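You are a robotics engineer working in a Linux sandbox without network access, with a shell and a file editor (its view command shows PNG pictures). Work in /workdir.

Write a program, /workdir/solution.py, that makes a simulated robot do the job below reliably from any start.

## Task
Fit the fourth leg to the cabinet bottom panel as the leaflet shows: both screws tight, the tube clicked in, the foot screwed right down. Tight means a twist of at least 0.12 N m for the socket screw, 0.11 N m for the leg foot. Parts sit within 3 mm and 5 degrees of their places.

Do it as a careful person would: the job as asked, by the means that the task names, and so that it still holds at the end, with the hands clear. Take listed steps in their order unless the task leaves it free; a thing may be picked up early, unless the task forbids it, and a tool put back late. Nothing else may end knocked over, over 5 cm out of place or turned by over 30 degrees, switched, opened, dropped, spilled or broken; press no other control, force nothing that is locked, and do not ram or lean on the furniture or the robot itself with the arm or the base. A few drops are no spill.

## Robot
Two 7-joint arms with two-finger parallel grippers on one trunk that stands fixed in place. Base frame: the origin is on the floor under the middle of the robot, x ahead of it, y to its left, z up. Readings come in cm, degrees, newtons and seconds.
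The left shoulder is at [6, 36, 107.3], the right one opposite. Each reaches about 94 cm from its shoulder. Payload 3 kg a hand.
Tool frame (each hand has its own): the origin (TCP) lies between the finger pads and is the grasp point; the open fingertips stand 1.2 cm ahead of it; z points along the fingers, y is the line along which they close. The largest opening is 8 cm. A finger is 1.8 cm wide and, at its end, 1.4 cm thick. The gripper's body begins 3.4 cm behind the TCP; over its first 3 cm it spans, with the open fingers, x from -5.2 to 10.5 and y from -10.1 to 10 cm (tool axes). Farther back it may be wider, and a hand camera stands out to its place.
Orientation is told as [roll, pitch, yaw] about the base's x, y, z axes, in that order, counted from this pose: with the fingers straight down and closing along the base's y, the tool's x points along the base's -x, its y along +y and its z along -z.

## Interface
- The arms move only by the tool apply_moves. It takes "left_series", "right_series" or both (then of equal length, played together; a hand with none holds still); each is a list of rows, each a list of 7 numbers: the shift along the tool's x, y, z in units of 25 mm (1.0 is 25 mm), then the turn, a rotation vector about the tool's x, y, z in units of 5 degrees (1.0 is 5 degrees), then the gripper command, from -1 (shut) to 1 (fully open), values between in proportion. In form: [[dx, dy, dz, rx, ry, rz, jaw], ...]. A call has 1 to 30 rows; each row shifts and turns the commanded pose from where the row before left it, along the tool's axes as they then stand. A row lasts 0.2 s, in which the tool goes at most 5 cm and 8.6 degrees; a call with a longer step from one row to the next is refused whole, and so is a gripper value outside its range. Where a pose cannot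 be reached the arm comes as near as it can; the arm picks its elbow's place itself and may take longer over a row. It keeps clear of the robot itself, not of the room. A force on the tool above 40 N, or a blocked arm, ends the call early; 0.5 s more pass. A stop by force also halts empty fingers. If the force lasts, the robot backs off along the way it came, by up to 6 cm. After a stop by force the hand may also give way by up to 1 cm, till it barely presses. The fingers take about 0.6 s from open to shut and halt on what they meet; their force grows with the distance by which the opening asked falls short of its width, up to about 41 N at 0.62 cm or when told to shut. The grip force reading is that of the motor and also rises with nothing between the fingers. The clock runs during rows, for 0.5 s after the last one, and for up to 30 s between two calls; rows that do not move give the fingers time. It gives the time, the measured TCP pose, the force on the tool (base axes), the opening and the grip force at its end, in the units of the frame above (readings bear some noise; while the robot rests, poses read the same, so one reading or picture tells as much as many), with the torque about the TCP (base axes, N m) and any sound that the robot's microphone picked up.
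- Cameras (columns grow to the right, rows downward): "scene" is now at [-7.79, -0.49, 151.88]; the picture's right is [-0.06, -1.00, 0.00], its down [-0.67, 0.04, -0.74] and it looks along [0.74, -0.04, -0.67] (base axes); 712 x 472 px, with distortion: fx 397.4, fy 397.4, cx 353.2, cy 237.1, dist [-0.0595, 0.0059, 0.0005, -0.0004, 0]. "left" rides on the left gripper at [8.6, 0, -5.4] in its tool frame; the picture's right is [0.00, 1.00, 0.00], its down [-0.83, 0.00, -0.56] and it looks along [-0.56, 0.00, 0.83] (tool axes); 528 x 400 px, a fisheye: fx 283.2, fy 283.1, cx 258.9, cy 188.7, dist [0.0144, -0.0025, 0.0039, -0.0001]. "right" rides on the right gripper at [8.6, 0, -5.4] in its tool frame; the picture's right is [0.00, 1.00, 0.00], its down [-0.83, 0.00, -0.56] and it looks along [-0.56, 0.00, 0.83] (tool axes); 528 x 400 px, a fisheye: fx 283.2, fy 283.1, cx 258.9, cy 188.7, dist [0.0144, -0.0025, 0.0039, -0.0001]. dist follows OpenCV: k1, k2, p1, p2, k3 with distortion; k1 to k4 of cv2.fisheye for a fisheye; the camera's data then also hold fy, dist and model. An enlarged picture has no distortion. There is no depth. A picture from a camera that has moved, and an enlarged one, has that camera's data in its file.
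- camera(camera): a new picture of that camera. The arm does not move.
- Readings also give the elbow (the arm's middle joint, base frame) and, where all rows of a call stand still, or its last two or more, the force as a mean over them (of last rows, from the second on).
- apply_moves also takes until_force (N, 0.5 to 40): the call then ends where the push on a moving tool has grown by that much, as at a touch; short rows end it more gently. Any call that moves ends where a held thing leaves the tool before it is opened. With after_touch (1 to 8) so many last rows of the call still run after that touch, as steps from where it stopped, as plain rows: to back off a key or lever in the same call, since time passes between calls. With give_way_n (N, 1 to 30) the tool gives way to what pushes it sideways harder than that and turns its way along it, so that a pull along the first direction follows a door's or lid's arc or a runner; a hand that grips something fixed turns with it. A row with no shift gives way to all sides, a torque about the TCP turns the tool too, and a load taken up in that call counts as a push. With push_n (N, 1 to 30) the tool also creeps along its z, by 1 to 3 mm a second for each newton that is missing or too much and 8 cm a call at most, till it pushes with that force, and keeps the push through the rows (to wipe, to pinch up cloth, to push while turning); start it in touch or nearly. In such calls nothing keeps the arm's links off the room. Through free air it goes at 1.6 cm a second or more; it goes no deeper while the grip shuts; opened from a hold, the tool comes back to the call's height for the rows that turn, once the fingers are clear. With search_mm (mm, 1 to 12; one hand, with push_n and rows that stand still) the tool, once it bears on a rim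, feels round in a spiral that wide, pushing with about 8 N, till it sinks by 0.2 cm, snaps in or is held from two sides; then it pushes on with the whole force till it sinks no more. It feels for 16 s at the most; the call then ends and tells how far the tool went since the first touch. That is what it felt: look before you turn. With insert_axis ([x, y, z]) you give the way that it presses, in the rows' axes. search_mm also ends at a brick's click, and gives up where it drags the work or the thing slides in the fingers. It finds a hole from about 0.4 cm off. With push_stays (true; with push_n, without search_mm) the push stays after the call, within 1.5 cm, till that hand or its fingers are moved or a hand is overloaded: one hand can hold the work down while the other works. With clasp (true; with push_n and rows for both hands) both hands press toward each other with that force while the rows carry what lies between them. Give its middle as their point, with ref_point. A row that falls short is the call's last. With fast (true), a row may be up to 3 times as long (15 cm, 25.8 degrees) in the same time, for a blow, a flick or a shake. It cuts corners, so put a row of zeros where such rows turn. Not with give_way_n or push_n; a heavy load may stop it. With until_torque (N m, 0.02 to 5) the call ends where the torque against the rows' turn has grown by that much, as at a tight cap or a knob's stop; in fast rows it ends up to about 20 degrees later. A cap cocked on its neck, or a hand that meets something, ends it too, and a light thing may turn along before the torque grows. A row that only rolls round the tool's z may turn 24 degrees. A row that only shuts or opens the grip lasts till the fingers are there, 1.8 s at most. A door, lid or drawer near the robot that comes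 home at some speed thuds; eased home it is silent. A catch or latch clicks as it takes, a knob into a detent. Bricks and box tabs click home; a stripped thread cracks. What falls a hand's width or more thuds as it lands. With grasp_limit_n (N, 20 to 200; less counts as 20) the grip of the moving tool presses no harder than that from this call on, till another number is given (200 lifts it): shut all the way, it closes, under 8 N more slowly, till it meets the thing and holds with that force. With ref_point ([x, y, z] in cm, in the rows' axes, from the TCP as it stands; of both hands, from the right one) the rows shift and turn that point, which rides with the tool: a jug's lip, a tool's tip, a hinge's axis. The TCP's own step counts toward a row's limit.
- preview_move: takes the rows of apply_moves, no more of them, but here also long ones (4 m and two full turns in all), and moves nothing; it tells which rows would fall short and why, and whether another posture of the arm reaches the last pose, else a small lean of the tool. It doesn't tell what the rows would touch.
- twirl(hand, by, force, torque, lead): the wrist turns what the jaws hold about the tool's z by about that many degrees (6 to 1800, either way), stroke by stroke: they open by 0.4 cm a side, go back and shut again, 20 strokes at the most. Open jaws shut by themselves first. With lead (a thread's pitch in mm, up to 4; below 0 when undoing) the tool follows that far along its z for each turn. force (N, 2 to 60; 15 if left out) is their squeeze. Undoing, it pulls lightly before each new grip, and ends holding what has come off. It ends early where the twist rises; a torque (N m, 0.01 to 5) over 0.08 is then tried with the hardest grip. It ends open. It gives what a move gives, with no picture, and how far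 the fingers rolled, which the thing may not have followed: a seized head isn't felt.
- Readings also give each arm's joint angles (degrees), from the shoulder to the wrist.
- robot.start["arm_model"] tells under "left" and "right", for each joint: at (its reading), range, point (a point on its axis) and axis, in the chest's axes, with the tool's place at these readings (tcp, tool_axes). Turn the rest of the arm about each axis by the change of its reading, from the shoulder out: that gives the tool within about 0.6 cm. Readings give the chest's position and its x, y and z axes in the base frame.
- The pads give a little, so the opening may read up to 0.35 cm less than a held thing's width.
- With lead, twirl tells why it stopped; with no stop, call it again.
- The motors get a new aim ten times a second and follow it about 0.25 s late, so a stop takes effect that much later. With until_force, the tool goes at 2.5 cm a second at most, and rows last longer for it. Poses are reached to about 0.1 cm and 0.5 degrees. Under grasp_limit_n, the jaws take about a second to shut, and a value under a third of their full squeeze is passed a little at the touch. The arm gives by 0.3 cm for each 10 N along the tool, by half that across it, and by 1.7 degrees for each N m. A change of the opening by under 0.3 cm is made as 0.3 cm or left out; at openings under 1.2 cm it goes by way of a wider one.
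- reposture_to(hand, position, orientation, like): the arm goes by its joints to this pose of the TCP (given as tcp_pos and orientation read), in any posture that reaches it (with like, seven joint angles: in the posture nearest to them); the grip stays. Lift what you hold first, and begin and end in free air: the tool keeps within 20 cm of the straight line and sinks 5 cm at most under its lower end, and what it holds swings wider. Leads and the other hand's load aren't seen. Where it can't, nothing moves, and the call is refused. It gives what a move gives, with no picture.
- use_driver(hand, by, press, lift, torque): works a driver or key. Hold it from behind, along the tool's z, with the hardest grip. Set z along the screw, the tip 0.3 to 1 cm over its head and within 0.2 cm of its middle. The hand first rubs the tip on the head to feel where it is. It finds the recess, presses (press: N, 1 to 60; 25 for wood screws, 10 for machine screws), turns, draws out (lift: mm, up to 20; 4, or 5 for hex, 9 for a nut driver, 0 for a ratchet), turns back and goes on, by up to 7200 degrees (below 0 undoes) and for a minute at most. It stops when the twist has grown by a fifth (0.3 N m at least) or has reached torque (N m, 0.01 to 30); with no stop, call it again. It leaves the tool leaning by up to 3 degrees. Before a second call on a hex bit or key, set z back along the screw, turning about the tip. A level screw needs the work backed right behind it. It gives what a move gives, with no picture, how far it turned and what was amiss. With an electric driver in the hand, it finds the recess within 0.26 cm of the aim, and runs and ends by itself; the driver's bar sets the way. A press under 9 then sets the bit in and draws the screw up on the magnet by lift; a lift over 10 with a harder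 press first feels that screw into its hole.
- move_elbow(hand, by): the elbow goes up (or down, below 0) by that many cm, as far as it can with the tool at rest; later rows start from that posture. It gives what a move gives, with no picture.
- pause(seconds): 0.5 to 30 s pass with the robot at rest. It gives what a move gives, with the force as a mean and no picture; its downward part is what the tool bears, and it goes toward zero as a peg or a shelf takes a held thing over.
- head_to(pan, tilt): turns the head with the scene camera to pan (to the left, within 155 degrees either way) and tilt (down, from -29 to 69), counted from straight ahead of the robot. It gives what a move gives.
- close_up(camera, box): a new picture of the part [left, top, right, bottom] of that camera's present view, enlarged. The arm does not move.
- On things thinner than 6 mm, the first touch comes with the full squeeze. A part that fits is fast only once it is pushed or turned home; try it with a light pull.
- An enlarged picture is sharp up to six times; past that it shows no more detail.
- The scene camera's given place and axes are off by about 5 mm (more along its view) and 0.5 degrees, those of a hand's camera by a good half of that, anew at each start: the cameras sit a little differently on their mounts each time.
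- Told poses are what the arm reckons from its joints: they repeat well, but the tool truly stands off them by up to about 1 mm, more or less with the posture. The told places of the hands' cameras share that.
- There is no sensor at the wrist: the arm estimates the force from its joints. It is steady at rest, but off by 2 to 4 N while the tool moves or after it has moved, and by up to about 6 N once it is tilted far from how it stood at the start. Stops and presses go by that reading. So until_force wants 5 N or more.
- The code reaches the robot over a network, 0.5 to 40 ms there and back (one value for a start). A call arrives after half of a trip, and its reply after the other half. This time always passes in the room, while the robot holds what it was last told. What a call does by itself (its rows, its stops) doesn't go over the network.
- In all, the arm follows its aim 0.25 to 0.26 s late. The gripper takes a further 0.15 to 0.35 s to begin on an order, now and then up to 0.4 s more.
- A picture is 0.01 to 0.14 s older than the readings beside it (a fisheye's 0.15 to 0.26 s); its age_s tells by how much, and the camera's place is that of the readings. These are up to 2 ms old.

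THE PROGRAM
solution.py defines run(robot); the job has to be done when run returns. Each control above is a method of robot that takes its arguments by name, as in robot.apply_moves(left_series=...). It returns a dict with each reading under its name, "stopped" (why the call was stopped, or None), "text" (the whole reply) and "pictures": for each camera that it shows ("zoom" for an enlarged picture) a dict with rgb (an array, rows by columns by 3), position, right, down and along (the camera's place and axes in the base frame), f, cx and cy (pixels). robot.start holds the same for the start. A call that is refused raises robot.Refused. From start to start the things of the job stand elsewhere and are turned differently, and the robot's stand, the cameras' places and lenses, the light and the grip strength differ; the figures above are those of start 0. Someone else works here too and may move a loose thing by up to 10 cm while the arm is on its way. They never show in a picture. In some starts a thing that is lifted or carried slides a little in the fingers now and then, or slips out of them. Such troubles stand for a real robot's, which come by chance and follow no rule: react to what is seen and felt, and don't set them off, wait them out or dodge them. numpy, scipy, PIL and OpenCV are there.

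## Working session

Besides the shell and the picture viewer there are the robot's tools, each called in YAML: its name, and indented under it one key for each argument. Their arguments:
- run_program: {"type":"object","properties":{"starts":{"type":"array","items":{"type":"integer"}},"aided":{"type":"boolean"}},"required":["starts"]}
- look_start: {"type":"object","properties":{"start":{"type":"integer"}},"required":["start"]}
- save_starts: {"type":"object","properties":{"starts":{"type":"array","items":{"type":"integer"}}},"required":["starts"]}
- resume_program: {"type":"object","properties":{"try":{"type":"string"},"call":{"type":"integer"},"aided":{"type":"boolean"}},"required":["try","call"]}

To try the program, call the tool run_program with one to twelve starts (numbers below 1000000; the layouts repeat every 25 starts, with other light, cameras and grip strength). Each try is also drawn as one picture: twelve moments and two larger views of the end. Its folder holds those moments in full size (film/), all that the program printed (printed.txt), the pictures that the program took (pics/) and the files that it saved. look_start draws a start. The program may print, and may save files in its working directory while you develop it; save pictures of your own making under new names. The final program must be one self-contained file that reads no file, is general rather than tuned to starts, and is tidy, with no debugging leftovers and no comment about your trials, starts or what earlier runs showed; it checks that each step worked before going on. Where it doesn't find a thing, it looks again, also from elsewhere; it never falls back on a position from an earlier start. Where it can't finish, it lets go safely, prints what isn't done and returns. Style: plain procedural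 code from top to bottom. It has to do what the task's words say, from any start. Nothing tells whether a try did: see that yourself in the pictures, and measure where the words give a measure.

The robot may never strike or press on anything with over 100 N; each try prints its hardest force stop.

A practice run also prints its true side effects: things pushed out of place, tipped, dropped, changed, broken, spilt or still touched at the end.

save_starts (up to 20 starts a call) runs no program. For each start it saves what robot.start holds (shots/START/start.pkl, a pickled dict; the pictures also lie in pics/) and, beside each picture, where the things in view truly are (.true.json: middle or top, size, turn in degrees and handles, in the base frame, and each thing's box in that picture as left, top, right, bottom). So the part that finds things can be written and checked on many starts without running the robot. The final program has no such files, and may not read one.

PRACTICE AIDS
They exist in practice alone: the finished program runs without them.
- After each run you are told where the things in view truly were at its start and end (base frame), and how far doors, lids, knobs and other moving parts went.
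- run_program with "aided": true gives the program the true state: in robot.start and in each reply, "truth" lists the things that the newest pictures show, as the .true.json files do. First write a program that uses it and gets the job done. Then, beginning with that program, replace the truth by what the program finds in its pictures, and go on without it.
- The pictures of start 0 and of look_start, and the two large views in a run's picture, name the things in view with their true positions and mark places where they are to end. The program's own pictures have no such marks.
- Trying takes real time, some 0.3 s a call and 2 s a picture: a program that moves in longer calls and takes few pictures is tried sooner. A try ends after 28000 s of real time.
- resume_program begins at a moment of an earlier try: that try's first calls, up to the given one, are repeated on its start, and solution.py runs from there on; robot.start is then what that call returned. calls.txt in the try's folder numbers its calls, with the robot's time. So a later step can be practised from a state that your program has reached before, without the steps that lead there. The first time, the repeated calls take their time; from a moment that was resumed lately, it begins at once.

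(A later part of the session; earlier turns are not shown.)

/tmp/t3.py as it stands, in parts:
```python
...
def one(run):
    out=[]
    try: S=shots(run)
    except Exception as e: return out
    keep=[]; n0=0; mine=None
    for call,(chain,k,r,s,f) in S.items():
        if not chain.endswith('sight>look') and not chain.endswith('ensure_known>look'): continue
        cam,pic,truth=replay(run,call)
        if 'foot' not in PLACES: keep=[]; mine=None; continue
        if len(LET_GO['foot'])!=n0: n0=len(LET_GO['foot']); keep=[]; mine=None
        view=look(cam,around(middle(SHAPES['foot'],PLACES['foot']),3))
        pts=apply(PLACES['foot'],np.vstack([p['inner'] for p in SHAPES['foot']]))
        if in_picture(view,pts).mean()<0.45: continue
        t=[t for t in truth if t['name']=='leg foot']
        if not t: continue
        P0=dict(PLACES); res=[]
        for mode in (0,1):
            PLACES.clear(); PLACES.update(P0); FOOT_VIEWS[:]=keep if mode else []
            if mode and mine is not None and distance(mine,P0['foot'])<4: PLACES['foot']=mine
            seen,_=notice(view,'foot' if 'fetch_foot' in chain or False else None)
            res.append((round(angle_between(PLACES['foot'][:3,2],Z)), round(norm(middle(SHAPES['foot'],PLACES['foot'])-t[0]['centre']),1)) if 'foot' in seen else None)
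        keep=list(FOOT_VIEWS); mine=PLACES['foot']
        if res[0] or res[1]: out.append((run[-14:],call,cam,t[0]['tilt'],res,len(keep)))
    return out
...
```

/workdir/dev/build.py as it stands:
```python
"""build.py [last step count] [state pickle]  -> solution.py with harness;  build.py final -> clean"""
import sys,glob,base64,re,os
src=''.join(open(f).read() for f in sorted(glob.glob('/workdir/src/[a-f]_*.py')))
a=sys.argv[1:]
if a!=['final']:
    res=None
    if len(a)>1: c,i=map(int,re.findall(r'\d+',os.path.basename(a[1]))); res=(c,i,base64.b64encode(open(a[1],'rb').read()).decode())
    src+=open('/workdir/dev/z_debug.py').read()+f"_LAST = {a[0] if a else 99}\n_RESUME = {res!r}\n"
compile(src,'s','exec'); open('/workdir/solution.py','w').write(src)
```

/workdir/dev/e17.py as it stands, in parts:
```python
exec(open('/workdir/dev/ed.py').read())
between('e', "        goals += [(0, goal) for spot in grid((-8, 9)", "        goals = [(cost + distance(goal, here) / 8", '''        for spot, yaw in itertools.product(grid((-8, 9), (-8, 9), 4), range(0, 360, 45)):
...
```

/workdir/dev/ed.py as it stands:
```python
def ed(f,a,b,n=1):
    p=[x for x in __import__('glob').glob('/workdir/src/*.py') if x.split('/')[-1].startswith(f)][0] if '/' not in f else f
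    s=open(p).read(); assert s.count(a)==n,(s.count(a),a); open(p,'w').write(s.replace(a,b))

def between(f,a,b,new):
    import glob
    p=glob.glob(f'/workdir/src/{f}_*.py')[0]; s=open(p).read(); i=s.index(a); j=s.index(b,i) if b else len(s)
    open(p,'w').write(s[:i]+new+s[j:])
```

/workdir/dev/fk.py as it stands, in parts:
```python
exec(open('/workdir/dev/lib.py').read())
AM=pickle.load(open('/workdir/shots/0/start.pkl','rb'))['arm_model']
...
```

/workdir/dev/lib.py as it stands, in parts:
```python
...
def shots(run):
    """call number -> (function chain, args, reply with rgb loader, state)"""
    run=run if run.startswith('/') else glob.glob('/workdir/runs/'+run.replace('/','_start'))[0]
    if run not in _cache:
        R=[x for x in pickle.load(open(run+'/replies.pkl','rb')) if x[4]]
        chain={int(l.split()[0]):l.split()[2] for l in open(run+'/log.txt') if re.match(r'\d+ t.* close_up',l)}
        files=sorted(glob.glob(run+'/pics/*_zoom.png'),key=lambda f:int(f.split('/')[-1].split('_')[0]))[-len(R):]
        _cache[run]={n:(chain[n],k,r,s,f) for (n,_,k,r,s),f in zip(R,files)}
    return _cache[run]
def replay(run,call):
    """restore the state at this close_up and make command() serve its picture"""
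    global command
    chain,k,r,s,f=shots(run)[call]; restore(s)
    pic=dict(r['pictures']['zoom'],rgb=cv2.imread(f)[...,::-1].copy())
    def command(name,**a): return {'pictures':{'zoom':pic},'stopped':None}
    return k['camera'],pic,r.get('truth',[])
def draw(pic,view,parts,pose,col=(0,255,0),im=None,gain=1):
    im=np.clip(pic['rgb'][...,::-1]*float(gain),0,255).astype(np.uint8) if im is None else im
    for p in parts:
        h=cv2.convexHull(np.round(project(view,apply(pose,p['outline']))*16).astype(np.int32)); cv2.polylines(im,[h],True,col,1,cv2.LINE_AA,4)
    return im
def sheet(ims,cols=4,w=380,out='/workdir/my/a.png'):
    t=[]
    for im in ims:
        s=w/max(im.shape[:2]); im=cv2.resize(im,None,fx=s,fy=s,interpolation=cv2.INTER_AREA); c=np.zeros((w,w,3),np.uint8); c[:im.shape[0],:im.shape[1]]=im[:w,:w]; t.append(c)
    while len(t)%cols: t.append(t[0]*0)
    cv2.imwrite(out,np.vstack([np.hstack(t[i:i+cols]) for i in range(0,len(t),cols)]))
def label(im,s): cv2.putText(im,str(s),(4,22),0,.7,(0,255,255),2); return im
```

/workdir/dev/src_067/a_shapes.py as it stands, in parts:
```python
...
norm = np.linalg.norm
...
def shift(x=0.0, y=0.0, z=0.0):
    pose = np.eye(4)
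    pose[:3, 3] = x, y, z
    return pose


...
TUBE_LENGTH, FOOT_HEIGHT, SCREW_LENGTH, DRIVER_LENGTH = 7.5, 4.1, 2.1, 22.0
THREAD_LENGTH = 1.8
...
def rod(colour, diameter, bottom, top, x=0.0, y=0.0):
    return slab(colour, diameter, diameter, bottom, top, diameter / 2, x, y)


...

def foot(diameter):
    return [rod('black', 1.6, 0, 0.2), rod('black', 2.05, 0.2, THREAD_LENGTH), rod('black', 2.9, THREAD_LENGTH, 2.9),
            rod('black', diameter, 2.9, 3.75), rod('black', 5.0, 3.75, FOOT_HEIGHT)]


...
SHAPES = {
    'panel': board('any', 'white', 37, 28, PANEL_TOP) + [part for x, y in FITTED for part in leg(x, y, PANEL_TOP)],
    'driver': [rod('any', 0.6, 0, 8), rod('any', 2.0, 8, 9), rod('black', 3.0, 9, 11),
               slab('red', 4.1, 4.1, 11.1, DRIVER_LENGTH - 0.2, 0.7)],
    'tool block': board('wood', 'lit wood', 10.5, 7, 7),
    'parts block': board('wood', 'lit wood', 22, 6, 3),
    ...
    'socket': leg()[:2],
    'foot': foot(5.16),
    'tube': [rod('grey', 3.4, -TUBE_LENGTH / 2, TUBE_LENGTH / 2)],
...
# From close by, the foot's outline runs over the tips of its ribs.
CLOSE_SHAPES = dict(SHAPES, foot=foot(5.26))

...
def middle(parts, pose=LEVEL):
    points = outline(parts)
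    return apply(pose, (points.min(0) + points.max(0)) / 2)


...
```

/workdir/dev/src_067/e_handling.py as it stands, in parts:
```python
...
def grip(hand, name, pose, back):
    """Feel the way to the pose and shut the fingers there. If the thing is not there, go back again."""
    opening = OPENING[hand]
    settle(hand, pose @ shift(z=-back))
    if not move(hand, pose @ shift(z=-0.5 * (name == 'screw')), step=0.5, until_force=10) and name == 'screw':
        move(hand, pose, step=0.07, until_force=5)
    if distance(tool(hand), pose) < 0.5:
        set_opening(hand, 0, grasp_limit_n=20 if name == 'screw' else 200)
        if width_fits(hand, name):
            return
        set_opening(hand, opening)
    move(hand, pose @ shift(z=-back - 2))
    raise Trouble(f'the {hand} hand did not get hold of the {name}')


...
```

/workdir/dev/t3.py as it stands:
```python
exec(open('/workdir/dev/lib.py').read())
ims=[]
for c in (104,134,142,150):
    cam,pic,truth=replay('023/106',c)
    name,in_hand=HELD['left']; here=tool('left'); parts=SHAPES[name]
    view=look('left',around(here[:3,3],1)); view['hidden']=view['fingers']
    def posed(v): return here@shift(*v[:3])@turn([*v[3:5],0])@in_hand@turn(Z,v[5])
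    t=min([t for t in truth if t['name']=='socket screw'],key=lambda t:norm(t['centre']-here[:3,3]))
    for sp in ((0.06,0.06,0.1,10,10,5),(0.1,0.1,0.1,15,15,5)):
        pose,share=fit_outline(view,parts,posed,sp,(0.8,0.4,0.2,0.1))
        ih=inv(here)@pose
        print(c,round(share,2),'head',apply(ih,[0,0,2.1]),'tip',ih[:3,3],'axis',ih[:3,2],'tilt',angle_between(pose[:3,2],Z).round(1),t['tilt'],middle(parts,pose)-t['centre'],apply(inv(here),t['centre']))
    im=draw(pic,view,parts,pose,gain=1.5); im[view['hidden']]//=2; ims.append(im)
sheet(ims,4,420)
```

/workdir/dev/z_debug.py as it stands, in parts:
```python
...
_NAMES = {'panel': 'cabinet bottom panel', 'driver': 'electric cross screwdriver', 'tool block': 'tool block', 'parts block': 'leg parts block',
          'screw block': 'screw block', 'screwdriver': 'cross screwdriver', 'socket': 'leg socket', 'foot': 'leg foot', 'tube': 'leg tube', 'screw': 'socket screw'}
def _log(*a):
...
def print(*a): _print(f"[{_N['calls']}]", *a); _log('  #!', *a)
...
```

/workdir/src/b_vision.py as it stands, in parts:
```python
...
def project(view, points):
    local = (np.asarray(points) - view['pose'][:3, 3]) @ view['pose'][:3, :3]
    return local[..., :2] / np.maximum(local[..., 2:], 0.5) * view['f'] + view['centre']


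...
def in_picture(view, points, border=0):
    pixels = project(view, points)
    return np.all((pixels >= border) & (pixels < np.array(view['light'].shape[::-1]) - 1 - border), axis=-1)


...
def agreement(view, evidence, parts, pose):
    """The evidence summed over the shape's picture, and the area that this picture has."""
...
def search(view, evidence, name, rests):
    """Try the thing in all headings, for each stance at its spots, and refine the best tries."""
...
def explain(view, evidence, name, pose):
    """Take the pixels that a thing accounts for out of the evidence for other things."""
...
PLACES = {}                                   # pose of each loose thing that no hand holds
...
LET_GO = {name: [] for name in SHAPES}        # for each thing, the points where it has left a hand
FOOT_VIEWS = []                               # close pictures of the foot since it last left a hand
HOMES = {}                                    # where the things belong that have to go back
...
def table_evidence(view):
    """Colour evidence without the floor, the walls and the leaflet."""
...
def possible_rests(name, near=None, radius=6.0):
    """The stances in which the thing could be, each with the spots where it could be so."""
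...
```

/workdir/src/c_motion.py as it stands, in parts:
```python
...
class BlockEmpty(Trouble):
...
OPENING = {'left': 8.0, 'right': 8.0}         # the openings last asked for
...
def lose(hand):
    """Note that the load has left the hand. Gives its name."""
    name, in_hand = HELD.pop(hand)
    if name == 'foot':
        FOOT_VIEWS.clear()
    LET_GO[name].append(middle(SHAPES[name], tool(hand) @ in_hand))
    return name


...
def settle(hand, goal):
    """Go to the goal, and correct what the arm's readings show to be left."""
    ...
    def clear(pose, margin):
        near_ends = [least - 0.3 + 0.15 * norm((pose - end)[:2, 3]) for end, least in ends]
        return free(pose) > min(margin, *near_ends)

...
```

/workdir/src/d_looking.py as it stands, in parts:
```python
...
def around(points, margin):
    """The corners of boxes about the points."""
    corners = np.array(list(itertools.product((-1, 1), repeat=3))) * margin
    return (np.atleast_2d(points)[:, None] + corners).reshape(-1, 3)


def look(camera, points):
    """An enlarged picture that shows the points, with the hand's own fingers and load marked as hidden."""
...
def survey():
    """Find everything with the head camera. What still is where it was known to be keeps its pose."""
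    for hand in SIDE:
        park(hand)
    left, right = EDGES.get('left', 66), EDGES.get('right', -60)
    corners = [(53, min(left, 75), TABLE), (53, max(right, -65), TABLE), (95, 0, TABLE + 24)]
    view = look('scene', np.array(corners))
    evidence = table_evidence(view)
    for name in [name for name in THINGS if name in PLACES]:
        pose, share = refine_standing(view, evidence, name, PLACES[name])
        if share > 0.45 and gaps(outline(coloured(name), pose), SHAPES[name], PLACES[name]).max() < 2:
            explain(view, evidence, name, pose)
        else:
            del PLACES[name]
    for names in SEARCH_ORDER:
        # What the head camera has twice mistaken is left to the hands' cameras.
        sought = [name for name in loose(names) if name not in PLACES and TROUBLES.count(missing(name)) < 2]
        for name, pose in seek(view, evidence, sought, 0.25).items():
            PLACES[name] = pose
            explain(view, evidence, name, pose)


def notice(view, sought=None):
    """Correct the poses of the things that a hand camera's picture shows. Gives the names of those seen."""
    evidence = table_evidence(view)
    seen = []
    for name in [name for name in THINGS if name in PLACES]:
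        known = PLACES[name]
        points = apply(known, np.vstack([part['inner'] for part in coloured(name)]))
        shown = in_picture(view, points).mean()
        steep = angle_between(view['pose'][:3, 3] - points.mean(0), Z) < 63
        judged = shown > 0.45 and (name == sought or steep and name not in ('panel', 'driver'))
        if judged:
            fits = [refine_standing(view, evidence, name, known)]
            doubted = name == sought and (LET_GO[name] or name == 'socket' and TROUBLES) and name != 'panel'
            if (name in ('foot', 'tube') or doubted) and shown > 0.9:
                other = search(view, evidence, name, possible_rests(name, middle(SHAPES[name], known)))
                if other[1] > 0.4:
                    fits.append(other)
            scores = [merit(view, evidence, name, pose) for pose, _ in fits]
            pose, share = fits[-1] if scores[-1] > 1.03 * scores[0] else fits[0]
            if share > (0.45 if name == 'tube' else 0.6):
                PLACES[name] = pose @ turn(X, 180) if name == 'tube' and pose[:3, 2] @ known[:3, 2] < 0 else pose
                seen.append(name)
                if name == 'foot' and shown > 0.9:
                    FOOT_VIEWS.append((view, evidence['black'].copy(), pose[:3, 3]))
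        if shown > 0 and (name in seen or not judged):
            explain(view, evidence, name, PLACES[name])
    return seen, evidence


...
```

```bash
cd /workdir; cat > /tmp/t2.py <<'E'
exec(open('/workdir/dev/lib.py').read())
ims=[]
for run,call in [('061/176',349),('061/176',353),('062/177',311),('062/177',315),('062/191',305),('066/1001',328),('066/1001',332),('062/190',558),('067/222',500),('061/183',329),('061/183',370),('067/220',31)]:
    cam,pic,truth=replay(run,call)
    view=look(cam,around(middle(SHAPES['foot'],PLACES['foot']),3))
    ev=table_evidence(view)
    t=[t for t in truth if t['name']=='leg foot']
    c=np.array(t[0]['centre'])
    res=[]
    im=None
    for k,rest in enumerate(possible_rests('foot',c)):
        pose,share=search(view,ev,'foot',[rest])
        if pose is None: continue
        res.append((k,round(share,2),int(agreement(view,ev,SHAPES['foot'],pose)[0])))
        if k<2: im=draw(pic,view,SHAPES['foot'],pose,[(0,255,0),(0,0,255)][k],im,gain=1.6)
    print(run,call,shots(run)[call][0],t[0]['tilt'],c,res)
    e=cv2.cvtColor(((ev['black']+1)*127).astype(np.uint8),cv2.COLOR_GRAY2BGR)
    ims.append(label(im,f"{run} {call} {t[0]['tilt']}")); ims.append(e)
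sheet(ims,6,300)
E
python3 /tmp/t2.py
```

```text
061/176 349 set_foot>fetch_foot>inspect>sight>look 0 [ 75.  -36.9  76. ] [(0, 0.82, 12738), (1, 0.96, 13563), (2, 0.85, 11184), (3, 1.0, 11706)]
061/176 353 set_foot>fetch_foot>fetch>carry>lift>take>sight>look 0 [ 75.  -36.9  76. ] [(0, 0.84, 15282), (1, 0.95, 15856), (2, 0.88, 13932), (3, 1.0, 13547)]
062/177 311 set_foot>fetch_foot>inspect>sight>look 0 [ 61.9 -32.6  76. ] [(0, 0.86, 15340), (1, 0.99, 15714), (2, 0.93, 12850), (3, 1.0, 13335)]
062/177 315 set_foot>fetch_foot>fetch>carry>clear_away>lift>take>sight>look 0 [ 61.9 -32.6  76. ] [(0, 0.93, 14903), (1, 0.97, 15156), (2, 0.94, 13494), (3, 0.99, 13936)]
062/191 305 click_tube>fetch_tube>take_anyhow>take>sight>look 0 [ 69.4 -42.4  76. ] [(0, 0.98, 8413), (1, 0.97, 8440), (2, 0.85, 7971), (3, 0.81, 6260)]
066/1001 328 set_foot>fetch_foot>inspect>sight>look 0 [ 75.  -36.9  76. ] [(0, 0.89, 17480), (1, 0.98, 17495), (2, 0.89, 14718), (3, 1.0, 14743)]
066/1001 332 set_foot>fetch_foot>fetch>carry>lift>take>sight>look 0 [ 75.  -36.9  76. ] [(0, 0.84, 15728), (1, 0.96, 16307), (2, 0.88, 14094), (3, 1.0, 13831)]
062/190 558 set_foot>fetch_foot>inspect>sight>look 0 [ 58.9 -21.3  76. ] [(0, 0.94, 13392), (1, 1.0, 12653), (2, 0.91, 10677), (3, 1.0, 10643)]
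067/222 500 set_foot>fetch_foot>fetch>carry>lift>take>sight>look 0 [ 60.1 -21.8  76. ] [(0, 0.92, 10397), (1, 1.0, 10082), (2, 0.91, 8513), (3, 1.0, 8505)]
061/183 329 click_tube>fetch_tube>take_anyhow>take>sight>look 60 [ 59.5 -25.7  75.9] [(0, 0.47, 1902), (1, 0.88, 3077), (2, 0.88, 2919), (3, 0.81, 3135)]
061/183 370 set_foot>fetch_foot>inspect>sight>look 60 [ 59.5 -25.7  75.9] [(0, 0.53, 11516), (1, 0.98, 15809), (2, 0.81, 13426), (3, 0.82, 12967)]
067/220 31 seat_socket>fetch>take>sight>look 60 [ 58.3 -21.   75.8] [(0, 0.37, 2088), (1, 0.55, 2533), (2, 0.66, 2714), (3, 0.45, 2114)]
```

View /workdir/my/a.png

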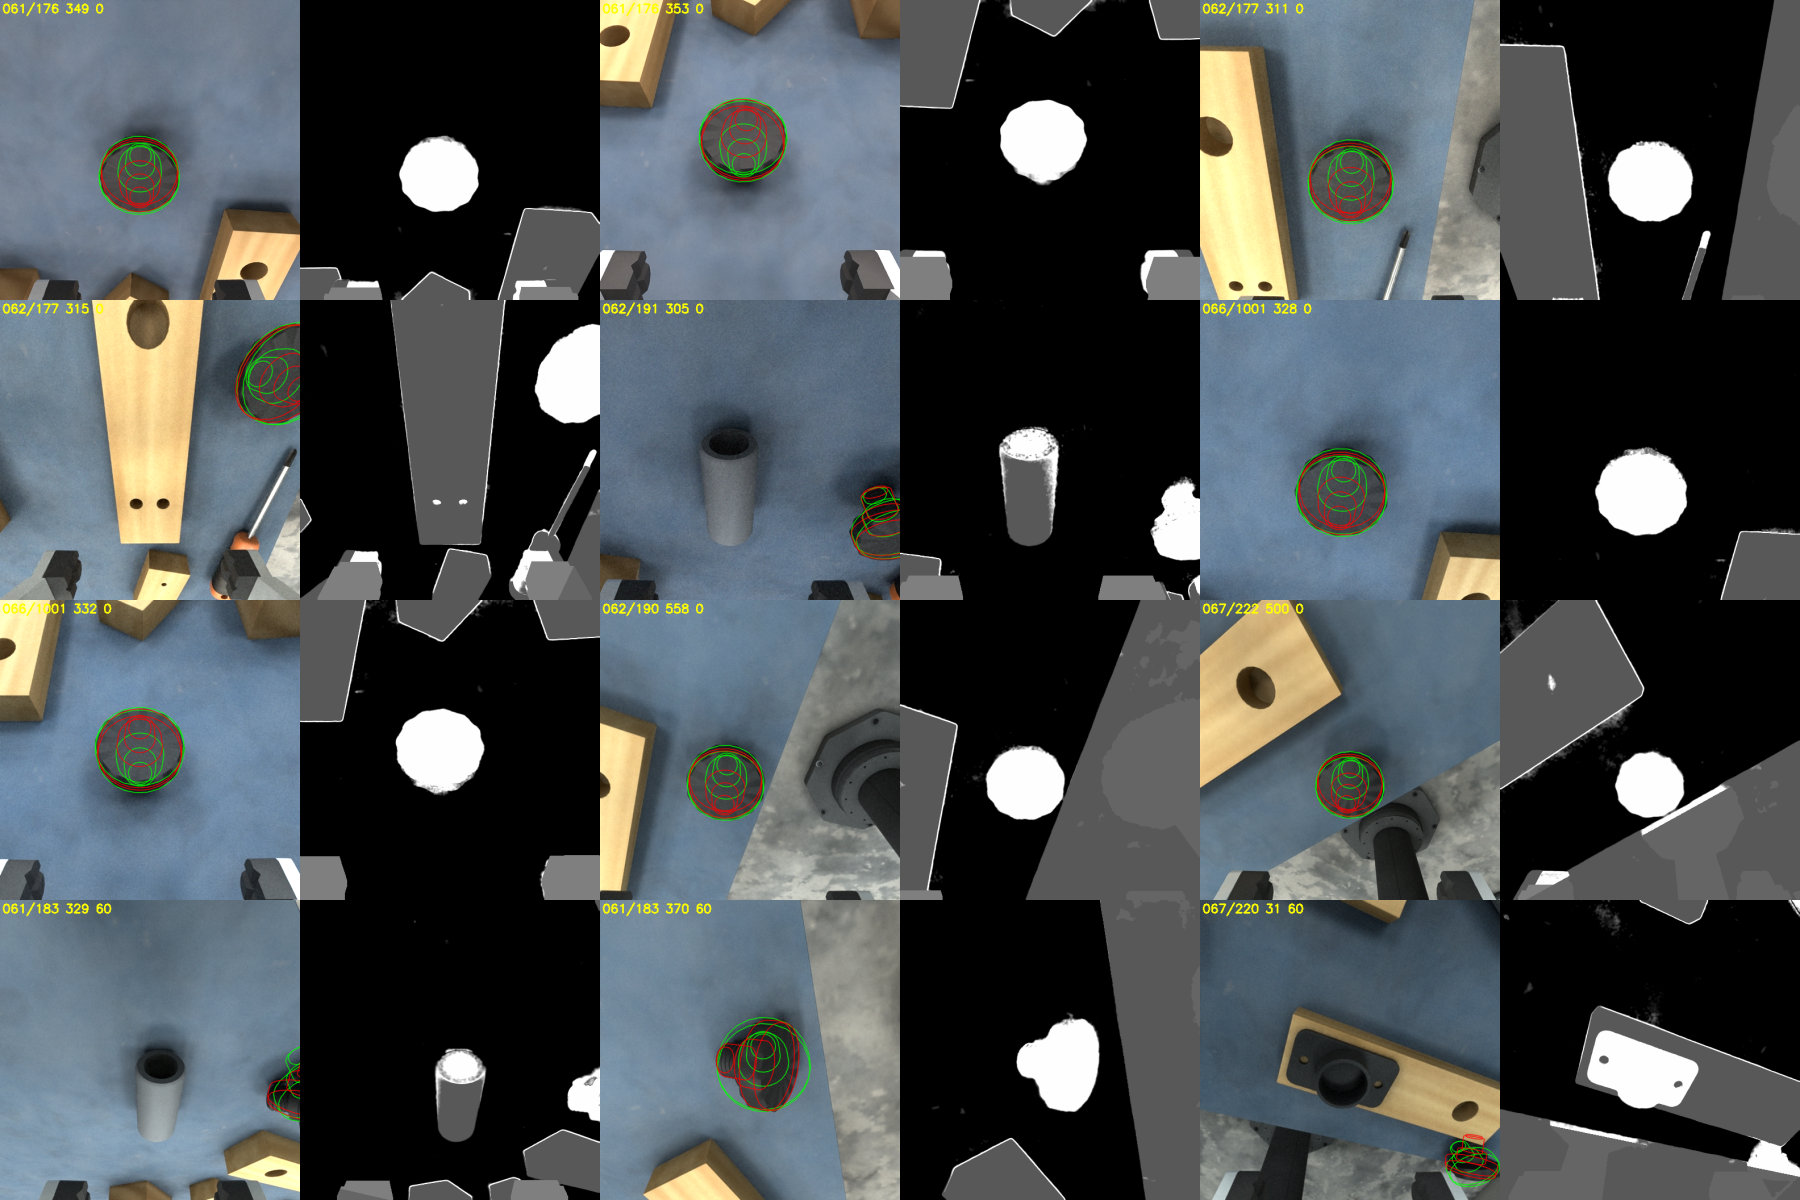

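```bash
cd /workdir; cat > /tmp/t4.py <<'E'
import sys
exec(open('/workdir/dev/lib.py').read())
from multiprocessing import Pool
def shape(d,top): return [rod('black', 1.6, 0, 0.2), rod('black', 2.05, 0.2, THREAD_LENGTH), rod('black', 2.9, THREAD_LENGTH, 2.9), rod('black', d, 2.9, 3.75), rod('black', top, 3.75, FOOT_HEIGHT)]
V=[(5.16,5.0),(5.05,4.9),(4.95,4.8),(4.85,4.7)]
def one(run):
    out=[]
    try: S=shots(run)
    except Exception as e: return out
    for call,(chain,k,r,s,f) in S.items():
        if not chain.endswith('sight>look'): continue
        t=[t for t in r.get('truth',[]) if t['name']=='leg foot']
        if not t: continue
        cam,pic,truth=replay(run,call)
        if 'foot' not in PLACES: continue
        view=look(cam,around(middle(SHAPES['foot'],PLACES['foot']),3))
        c=np.array(t[0]['centre'])
        if not in_picture(view,around(c,2.5)).all(): continue
        ev=table_evidence(view)
        for n in PLACES:
            if n not in('foot','tube'): explain(view,ev,n,PLACES[n])
        res=[]
        for v in V:
            SHAPES['foot']=shape(*v); row=[]
            for rest in possible_rests('foot',c,4):
                pose,share=search(view,ev,'foot',[rest])
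                row.append((0,0,9) if pose is None else (agreement(view,ev,SHAPES['foot'],pose)[0],share,norm(middle(SHAPES['foot'],pose)-c)))
            res.append(row)
        out.append((run[-14:],call,cam,t[0]['tilt'],np.array(res)))
    return out
runs=sorted(r for r in glob.glob('/workdir/runs/0[56]*') if os.path.exists(r+'/replies.pkl') and int(r.split('/')[-1][:3])>=int(sys.argv[1]))
with Pool(os.cpu_count()) as p: R=sum(p.map(one,runs,1),[])
pickle.dump(R,open('/tmp/t4.pkl','wb'))
T=[0,60,90,180]
for i,v in enumerate(V):
    bad=[x for x in R if abs(T[x[4][i,:,0].argmax()]-x[3])>25]
    print(v,len(R),len(bad),[(x[0][-12:],x[1],x[3],T[x[4][i,:,0].argmax()]) for x in bad])
E
time python3 /tmp/t4.py 60
```

```text
(5.16, 5.0) 168 26 [('061_start176', 349, 0, 60), ('061_start176', 353, 0, 60), ('061_start181', 325, 0, 60), ('062_start177', 311, 0, 60), ('062_start177', 330, 0, 60), ('062_start188', 43, 5, 90), ('062_start188', 104, 60, 0), ('062_start188', 133, 60, 0), ('062_start188', 165, 60, 0), ('062_start188', 329, 60, 0), ('062_start192', 305, 60, 0), ('063_start188', 43, 5, 90), ('063_start188', 104, 60, 0), ('063_start188', 132, 60, 0), ('063_start188', 164, 60, 0), ('063_start188', 333, 60, 0), ('063_start213', 31, 5, 90), ('66_start1001', 328, 0, 60), ('66_start1001', 332, 0, 60), ('067_start219', 333, 0, 60), ('067_start219', 356, 0, 60), ('067_start219', 360, 0, 60), ('067_start219', 368, 0, 60), ('067_start219', 376, 0, 60), ('067_start219', 380, 0, 60), ('067_start219', 442, 0, 60)]
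(5.05, 4.9) 168 18 [('061_start175', 322, 60, 0), ('061_start176', 349, 0, 60), ('061_start185', 295, 60, 0), ('062_start188', 43, 5, 90), ('062_start188', 104, 60, 0), ('062_start188', 133, 60, 0), ('062_start188', 165, 60, 0), ('062_start188', 329, 60, 0), ('062_start192', 305, 60, 0), ('063_start188', 43, 5, 90), ('063_start188', 104, 60, 0), ('063_start188', 132, 60, 0), ('063_start188', 164, 60, 0), ('063_start188', 333, 60, 0), ('063_start213', 31, 5, 90), ('067_start219', 356, 0, 60), ('067_start219', 368, 0, 60), ('067_start219', 380, 0, 60)]
(4.95, 4.8) 168 30 [('061_start175', 318, 60, 0), ('061_start175', 322, 60, 0), ('061_start176', 370, 60, 0), ('061_start176', 374, 60, 0), ('061_start182', 317, 60, 0), ('061_start183', 376, 60, 0), ('061_start185', 295, 60, 0), ('062_start177', 351, 60, 0), ('062_start188', 43, 5, 90), ('062_start188', 104, 60, 0), ('062_start188', 133, 60, 0), ('062_start188', 165, 60, 0), ('062_start188', 329, 60, 0), ('062_start190', 521, 60, 0), ('062_start192', 305, 60, 0), ('063_start188', 43, 5, 90), ('063_start188', 104, 60, 0), ('063_start188', 132, 60, 0), ('063_start188', 164, 60, 0), ('063_start188', 333, 60, 0), ('063_start213', 31, 5, 90), ('66_start1001', 355, 60, 0), ('67_start1010', 589, 60, 0), ('067_start215', 474, 60, 0), ('067_start215', 478, 60, 0), ('067_start215', 496, 60, 0), ('067_start215', 515, 60, 0), ('067_start217', 316, 60, 0), ('067_start220', 303, 60, 0), ('067_start221', 306, 60, 0)]
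(4.85, 4.7) 168 37 [('061_start175', 318, 60, 0), ('061_start175', 322, 60, 0), ('061_start176', 370, 60, 0), ('061_start176', 374, 60, 0), ('061_start179', 362, 60, 0), ('061_start179', 382, 60, 0), ('061_start182', 317, 60, 0), ('061_start183', 376, 60, 0), ('061_start185', 295, 60, 0), ('062_start177', 351, 60, 0), ('062_start188', 43, 5, 90), ('062_start188', 104, 60, 0), ('062_start188', 133, 60, 0), ('062_start188', 165, 60, 0), ('062_start188', 329, 60, 0), ('062_start190', 521, 60, 0), ('062_start190', 525, 60, 0), ('062_start192', 301, 60, 90), ('062_start192', 305, 60, 0), ('063_start188', 43, 5, 90), ('063_start188', 104, 60, 0), ('063_start188', 132, 60, 0), ('063_start188', 164, 60, 0), ('063_start188', 333, 60, 0), ('063_start213', 31, 5, 90), ('66_start1001', 351, 60, 0), ('66_start1001', 355, 60, 0), ('67_start1010', 589, 60, 0), ('067_start215', 456, 60, 0), ('067_start215', 474, 60, 0), ('067_start215', 478, 60, 0), ('067_start215', 496, 60, 0), ('067_start215', 515, 60, 0), ('067_start217', 316, 60, 0), ('067_start219', 398, 60, 0), ('067_start220', 303, 60, 0), ('067_start221', 306, 60, 0)]
real	3m55.078s
user	7m31.779s
sys	0m1.631s
```

```bash
cd /workdir; cat > /tmp/e2.py <<'E'
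exec(open('/workdir/dev/ed.py').read())
ed('a','def foot(diameter):','def foot(rim, face):')
ed('a',"rod('black', diameter, 2.9, 3.75), rod('black', 5.0, 3.75, FOOT_HEIGHT)]","rod('black', rim, 2.9, 3.75), rod('black', face, 3.75, FOOT_HEIGHT)]")
ed('a',"foot(5.16)","foot(5.07, 4.92)")
ed('a',"foot(5.26)","foot(5.26, 5.0)")
ed('c','''    if name == 'foot':
        FOOT_VIEWS.clear()
''','')
ed('b','# close pictures of the foot since it last left a hand','# close pictures of the foot since anything was last touched')
ed('d',"if name == 'foot' and shown > 0.9:","if name == sought == 'foot':")
ed('e','''    opening = OPENING[hand]
    settle(hand, pose @ shift(z=-back))
''','''    opening = OPENING[hand]
    FOOT_VIEWS.clear()
    settle(hand, pose @ shift(z=-back))
''')
ed('e','''                del PLACES[name]
                return True
''','''                del PLACES[name]
                FOOT_VIEWS.clear()
                return True
''')
E
python3 /tmp/e2.py
python3 - <<'E'
s=open('/tmp/t3.py').read()
s=s.replace("keep=[]; n0=0; mine=None","keep=[]; n0=0; mine=None; last=0\n    import re\n    touches=[int(l.split()[0]) for l in open(run+'/log.txt') if re.match(r'\\d+ t.*(grip|push_out)>',l)]")
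s=s.replace("        view=look(","        if any(last<c<call for c in touches): keep=[]; mine=None\n        last=call\n        view=look(")
s=s.replace("seen,_=notice(view,'foot' if 'fetch_foot' in chain or False else None)","seen,_=notice(view,'foot' if norm(project(view,middle(SHAPES['foot'],P0['foot']))/np.array(view['light'].shape[::-1])-.5)<.2 else None)")
open('/tmp/t3.py','w').write(s)
E
time python3 /tmp/t3.py 60
```

```text
43 172 16 8
('s/061_start176', 353, 'right', 0, [(60, np.float64(1.5)), (0, np.float64(0.2))], 2)
('s/061_start177', 279, 'left', 0, [(90, np.float64(1.5)), (90, np.float64(1.5))], 0)
('s/061_start183', 286, 'right', 0, [(90, np.float64(1.7)), (90, np.float64(1.7))], 0)
('s/061_start183', 303, 'right', 2, [(90, np.float64(0.5)), (90, np.float64(0.5))], 0)
('s/061_start183', 329, 'right', 60, [(180, np.float64(1.5)), (180, np.float64(1.5))], 0)
('s/062_start177', 315, 'right', 0, [(60, np.float64(0.9)), (0, np.float64(0.4))], 1)
('s/062_start177', 330, 'right', 0, [(60, np.float64(1.4)), (60, np.float64(1.4))], 1)
('s/062_start191', 305, 'right', 0, [(60, np.float64(0.6)), (60, np.float64(0.6))], 0)
('s/062_start192', 305, 'right', 60, [(0, np.float64(1.0)), (60, np.float64(0.6))], 2)
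('s/062_start194', 60, 'left', 0, [(90, np.float64(1.0)), (90, np.float64(1.0))], 0)
('/066_start1001', 332, 'right', 0, [(60, np.float64(1.2)), (0, np.float64(0.3))], 2)
('s/067_start219', 337, 'right', 0, [(60, np.float64(1.5)), None], 1)
('s/067_start219', 360, 'right', 0, [(60, np.float64(0.2)), (0, np.float64(0.2))], 3)
('s/067_start219', 376, 'right', 0, [(60, np.float64(1.5)), (0, np.float64(0.2))], 6)
('s/067_start219', 380, 'right', 0, [(60, np.float64(1.5)), (0, np.float64(0.2))], 7)
('s/067_start220', 31, 'left', 60, [(90, np.float64(1.2)), (90, np.float64(1.2))], 0)
real	2m40.997s
user	5m11.220s
sys	0m2.222s
```

```bash
cd /workdir; python3 dev/build.py 99; python3 -c "import ast;ast.parse(open('solution.py').read())"
```

```text
(no output)
```

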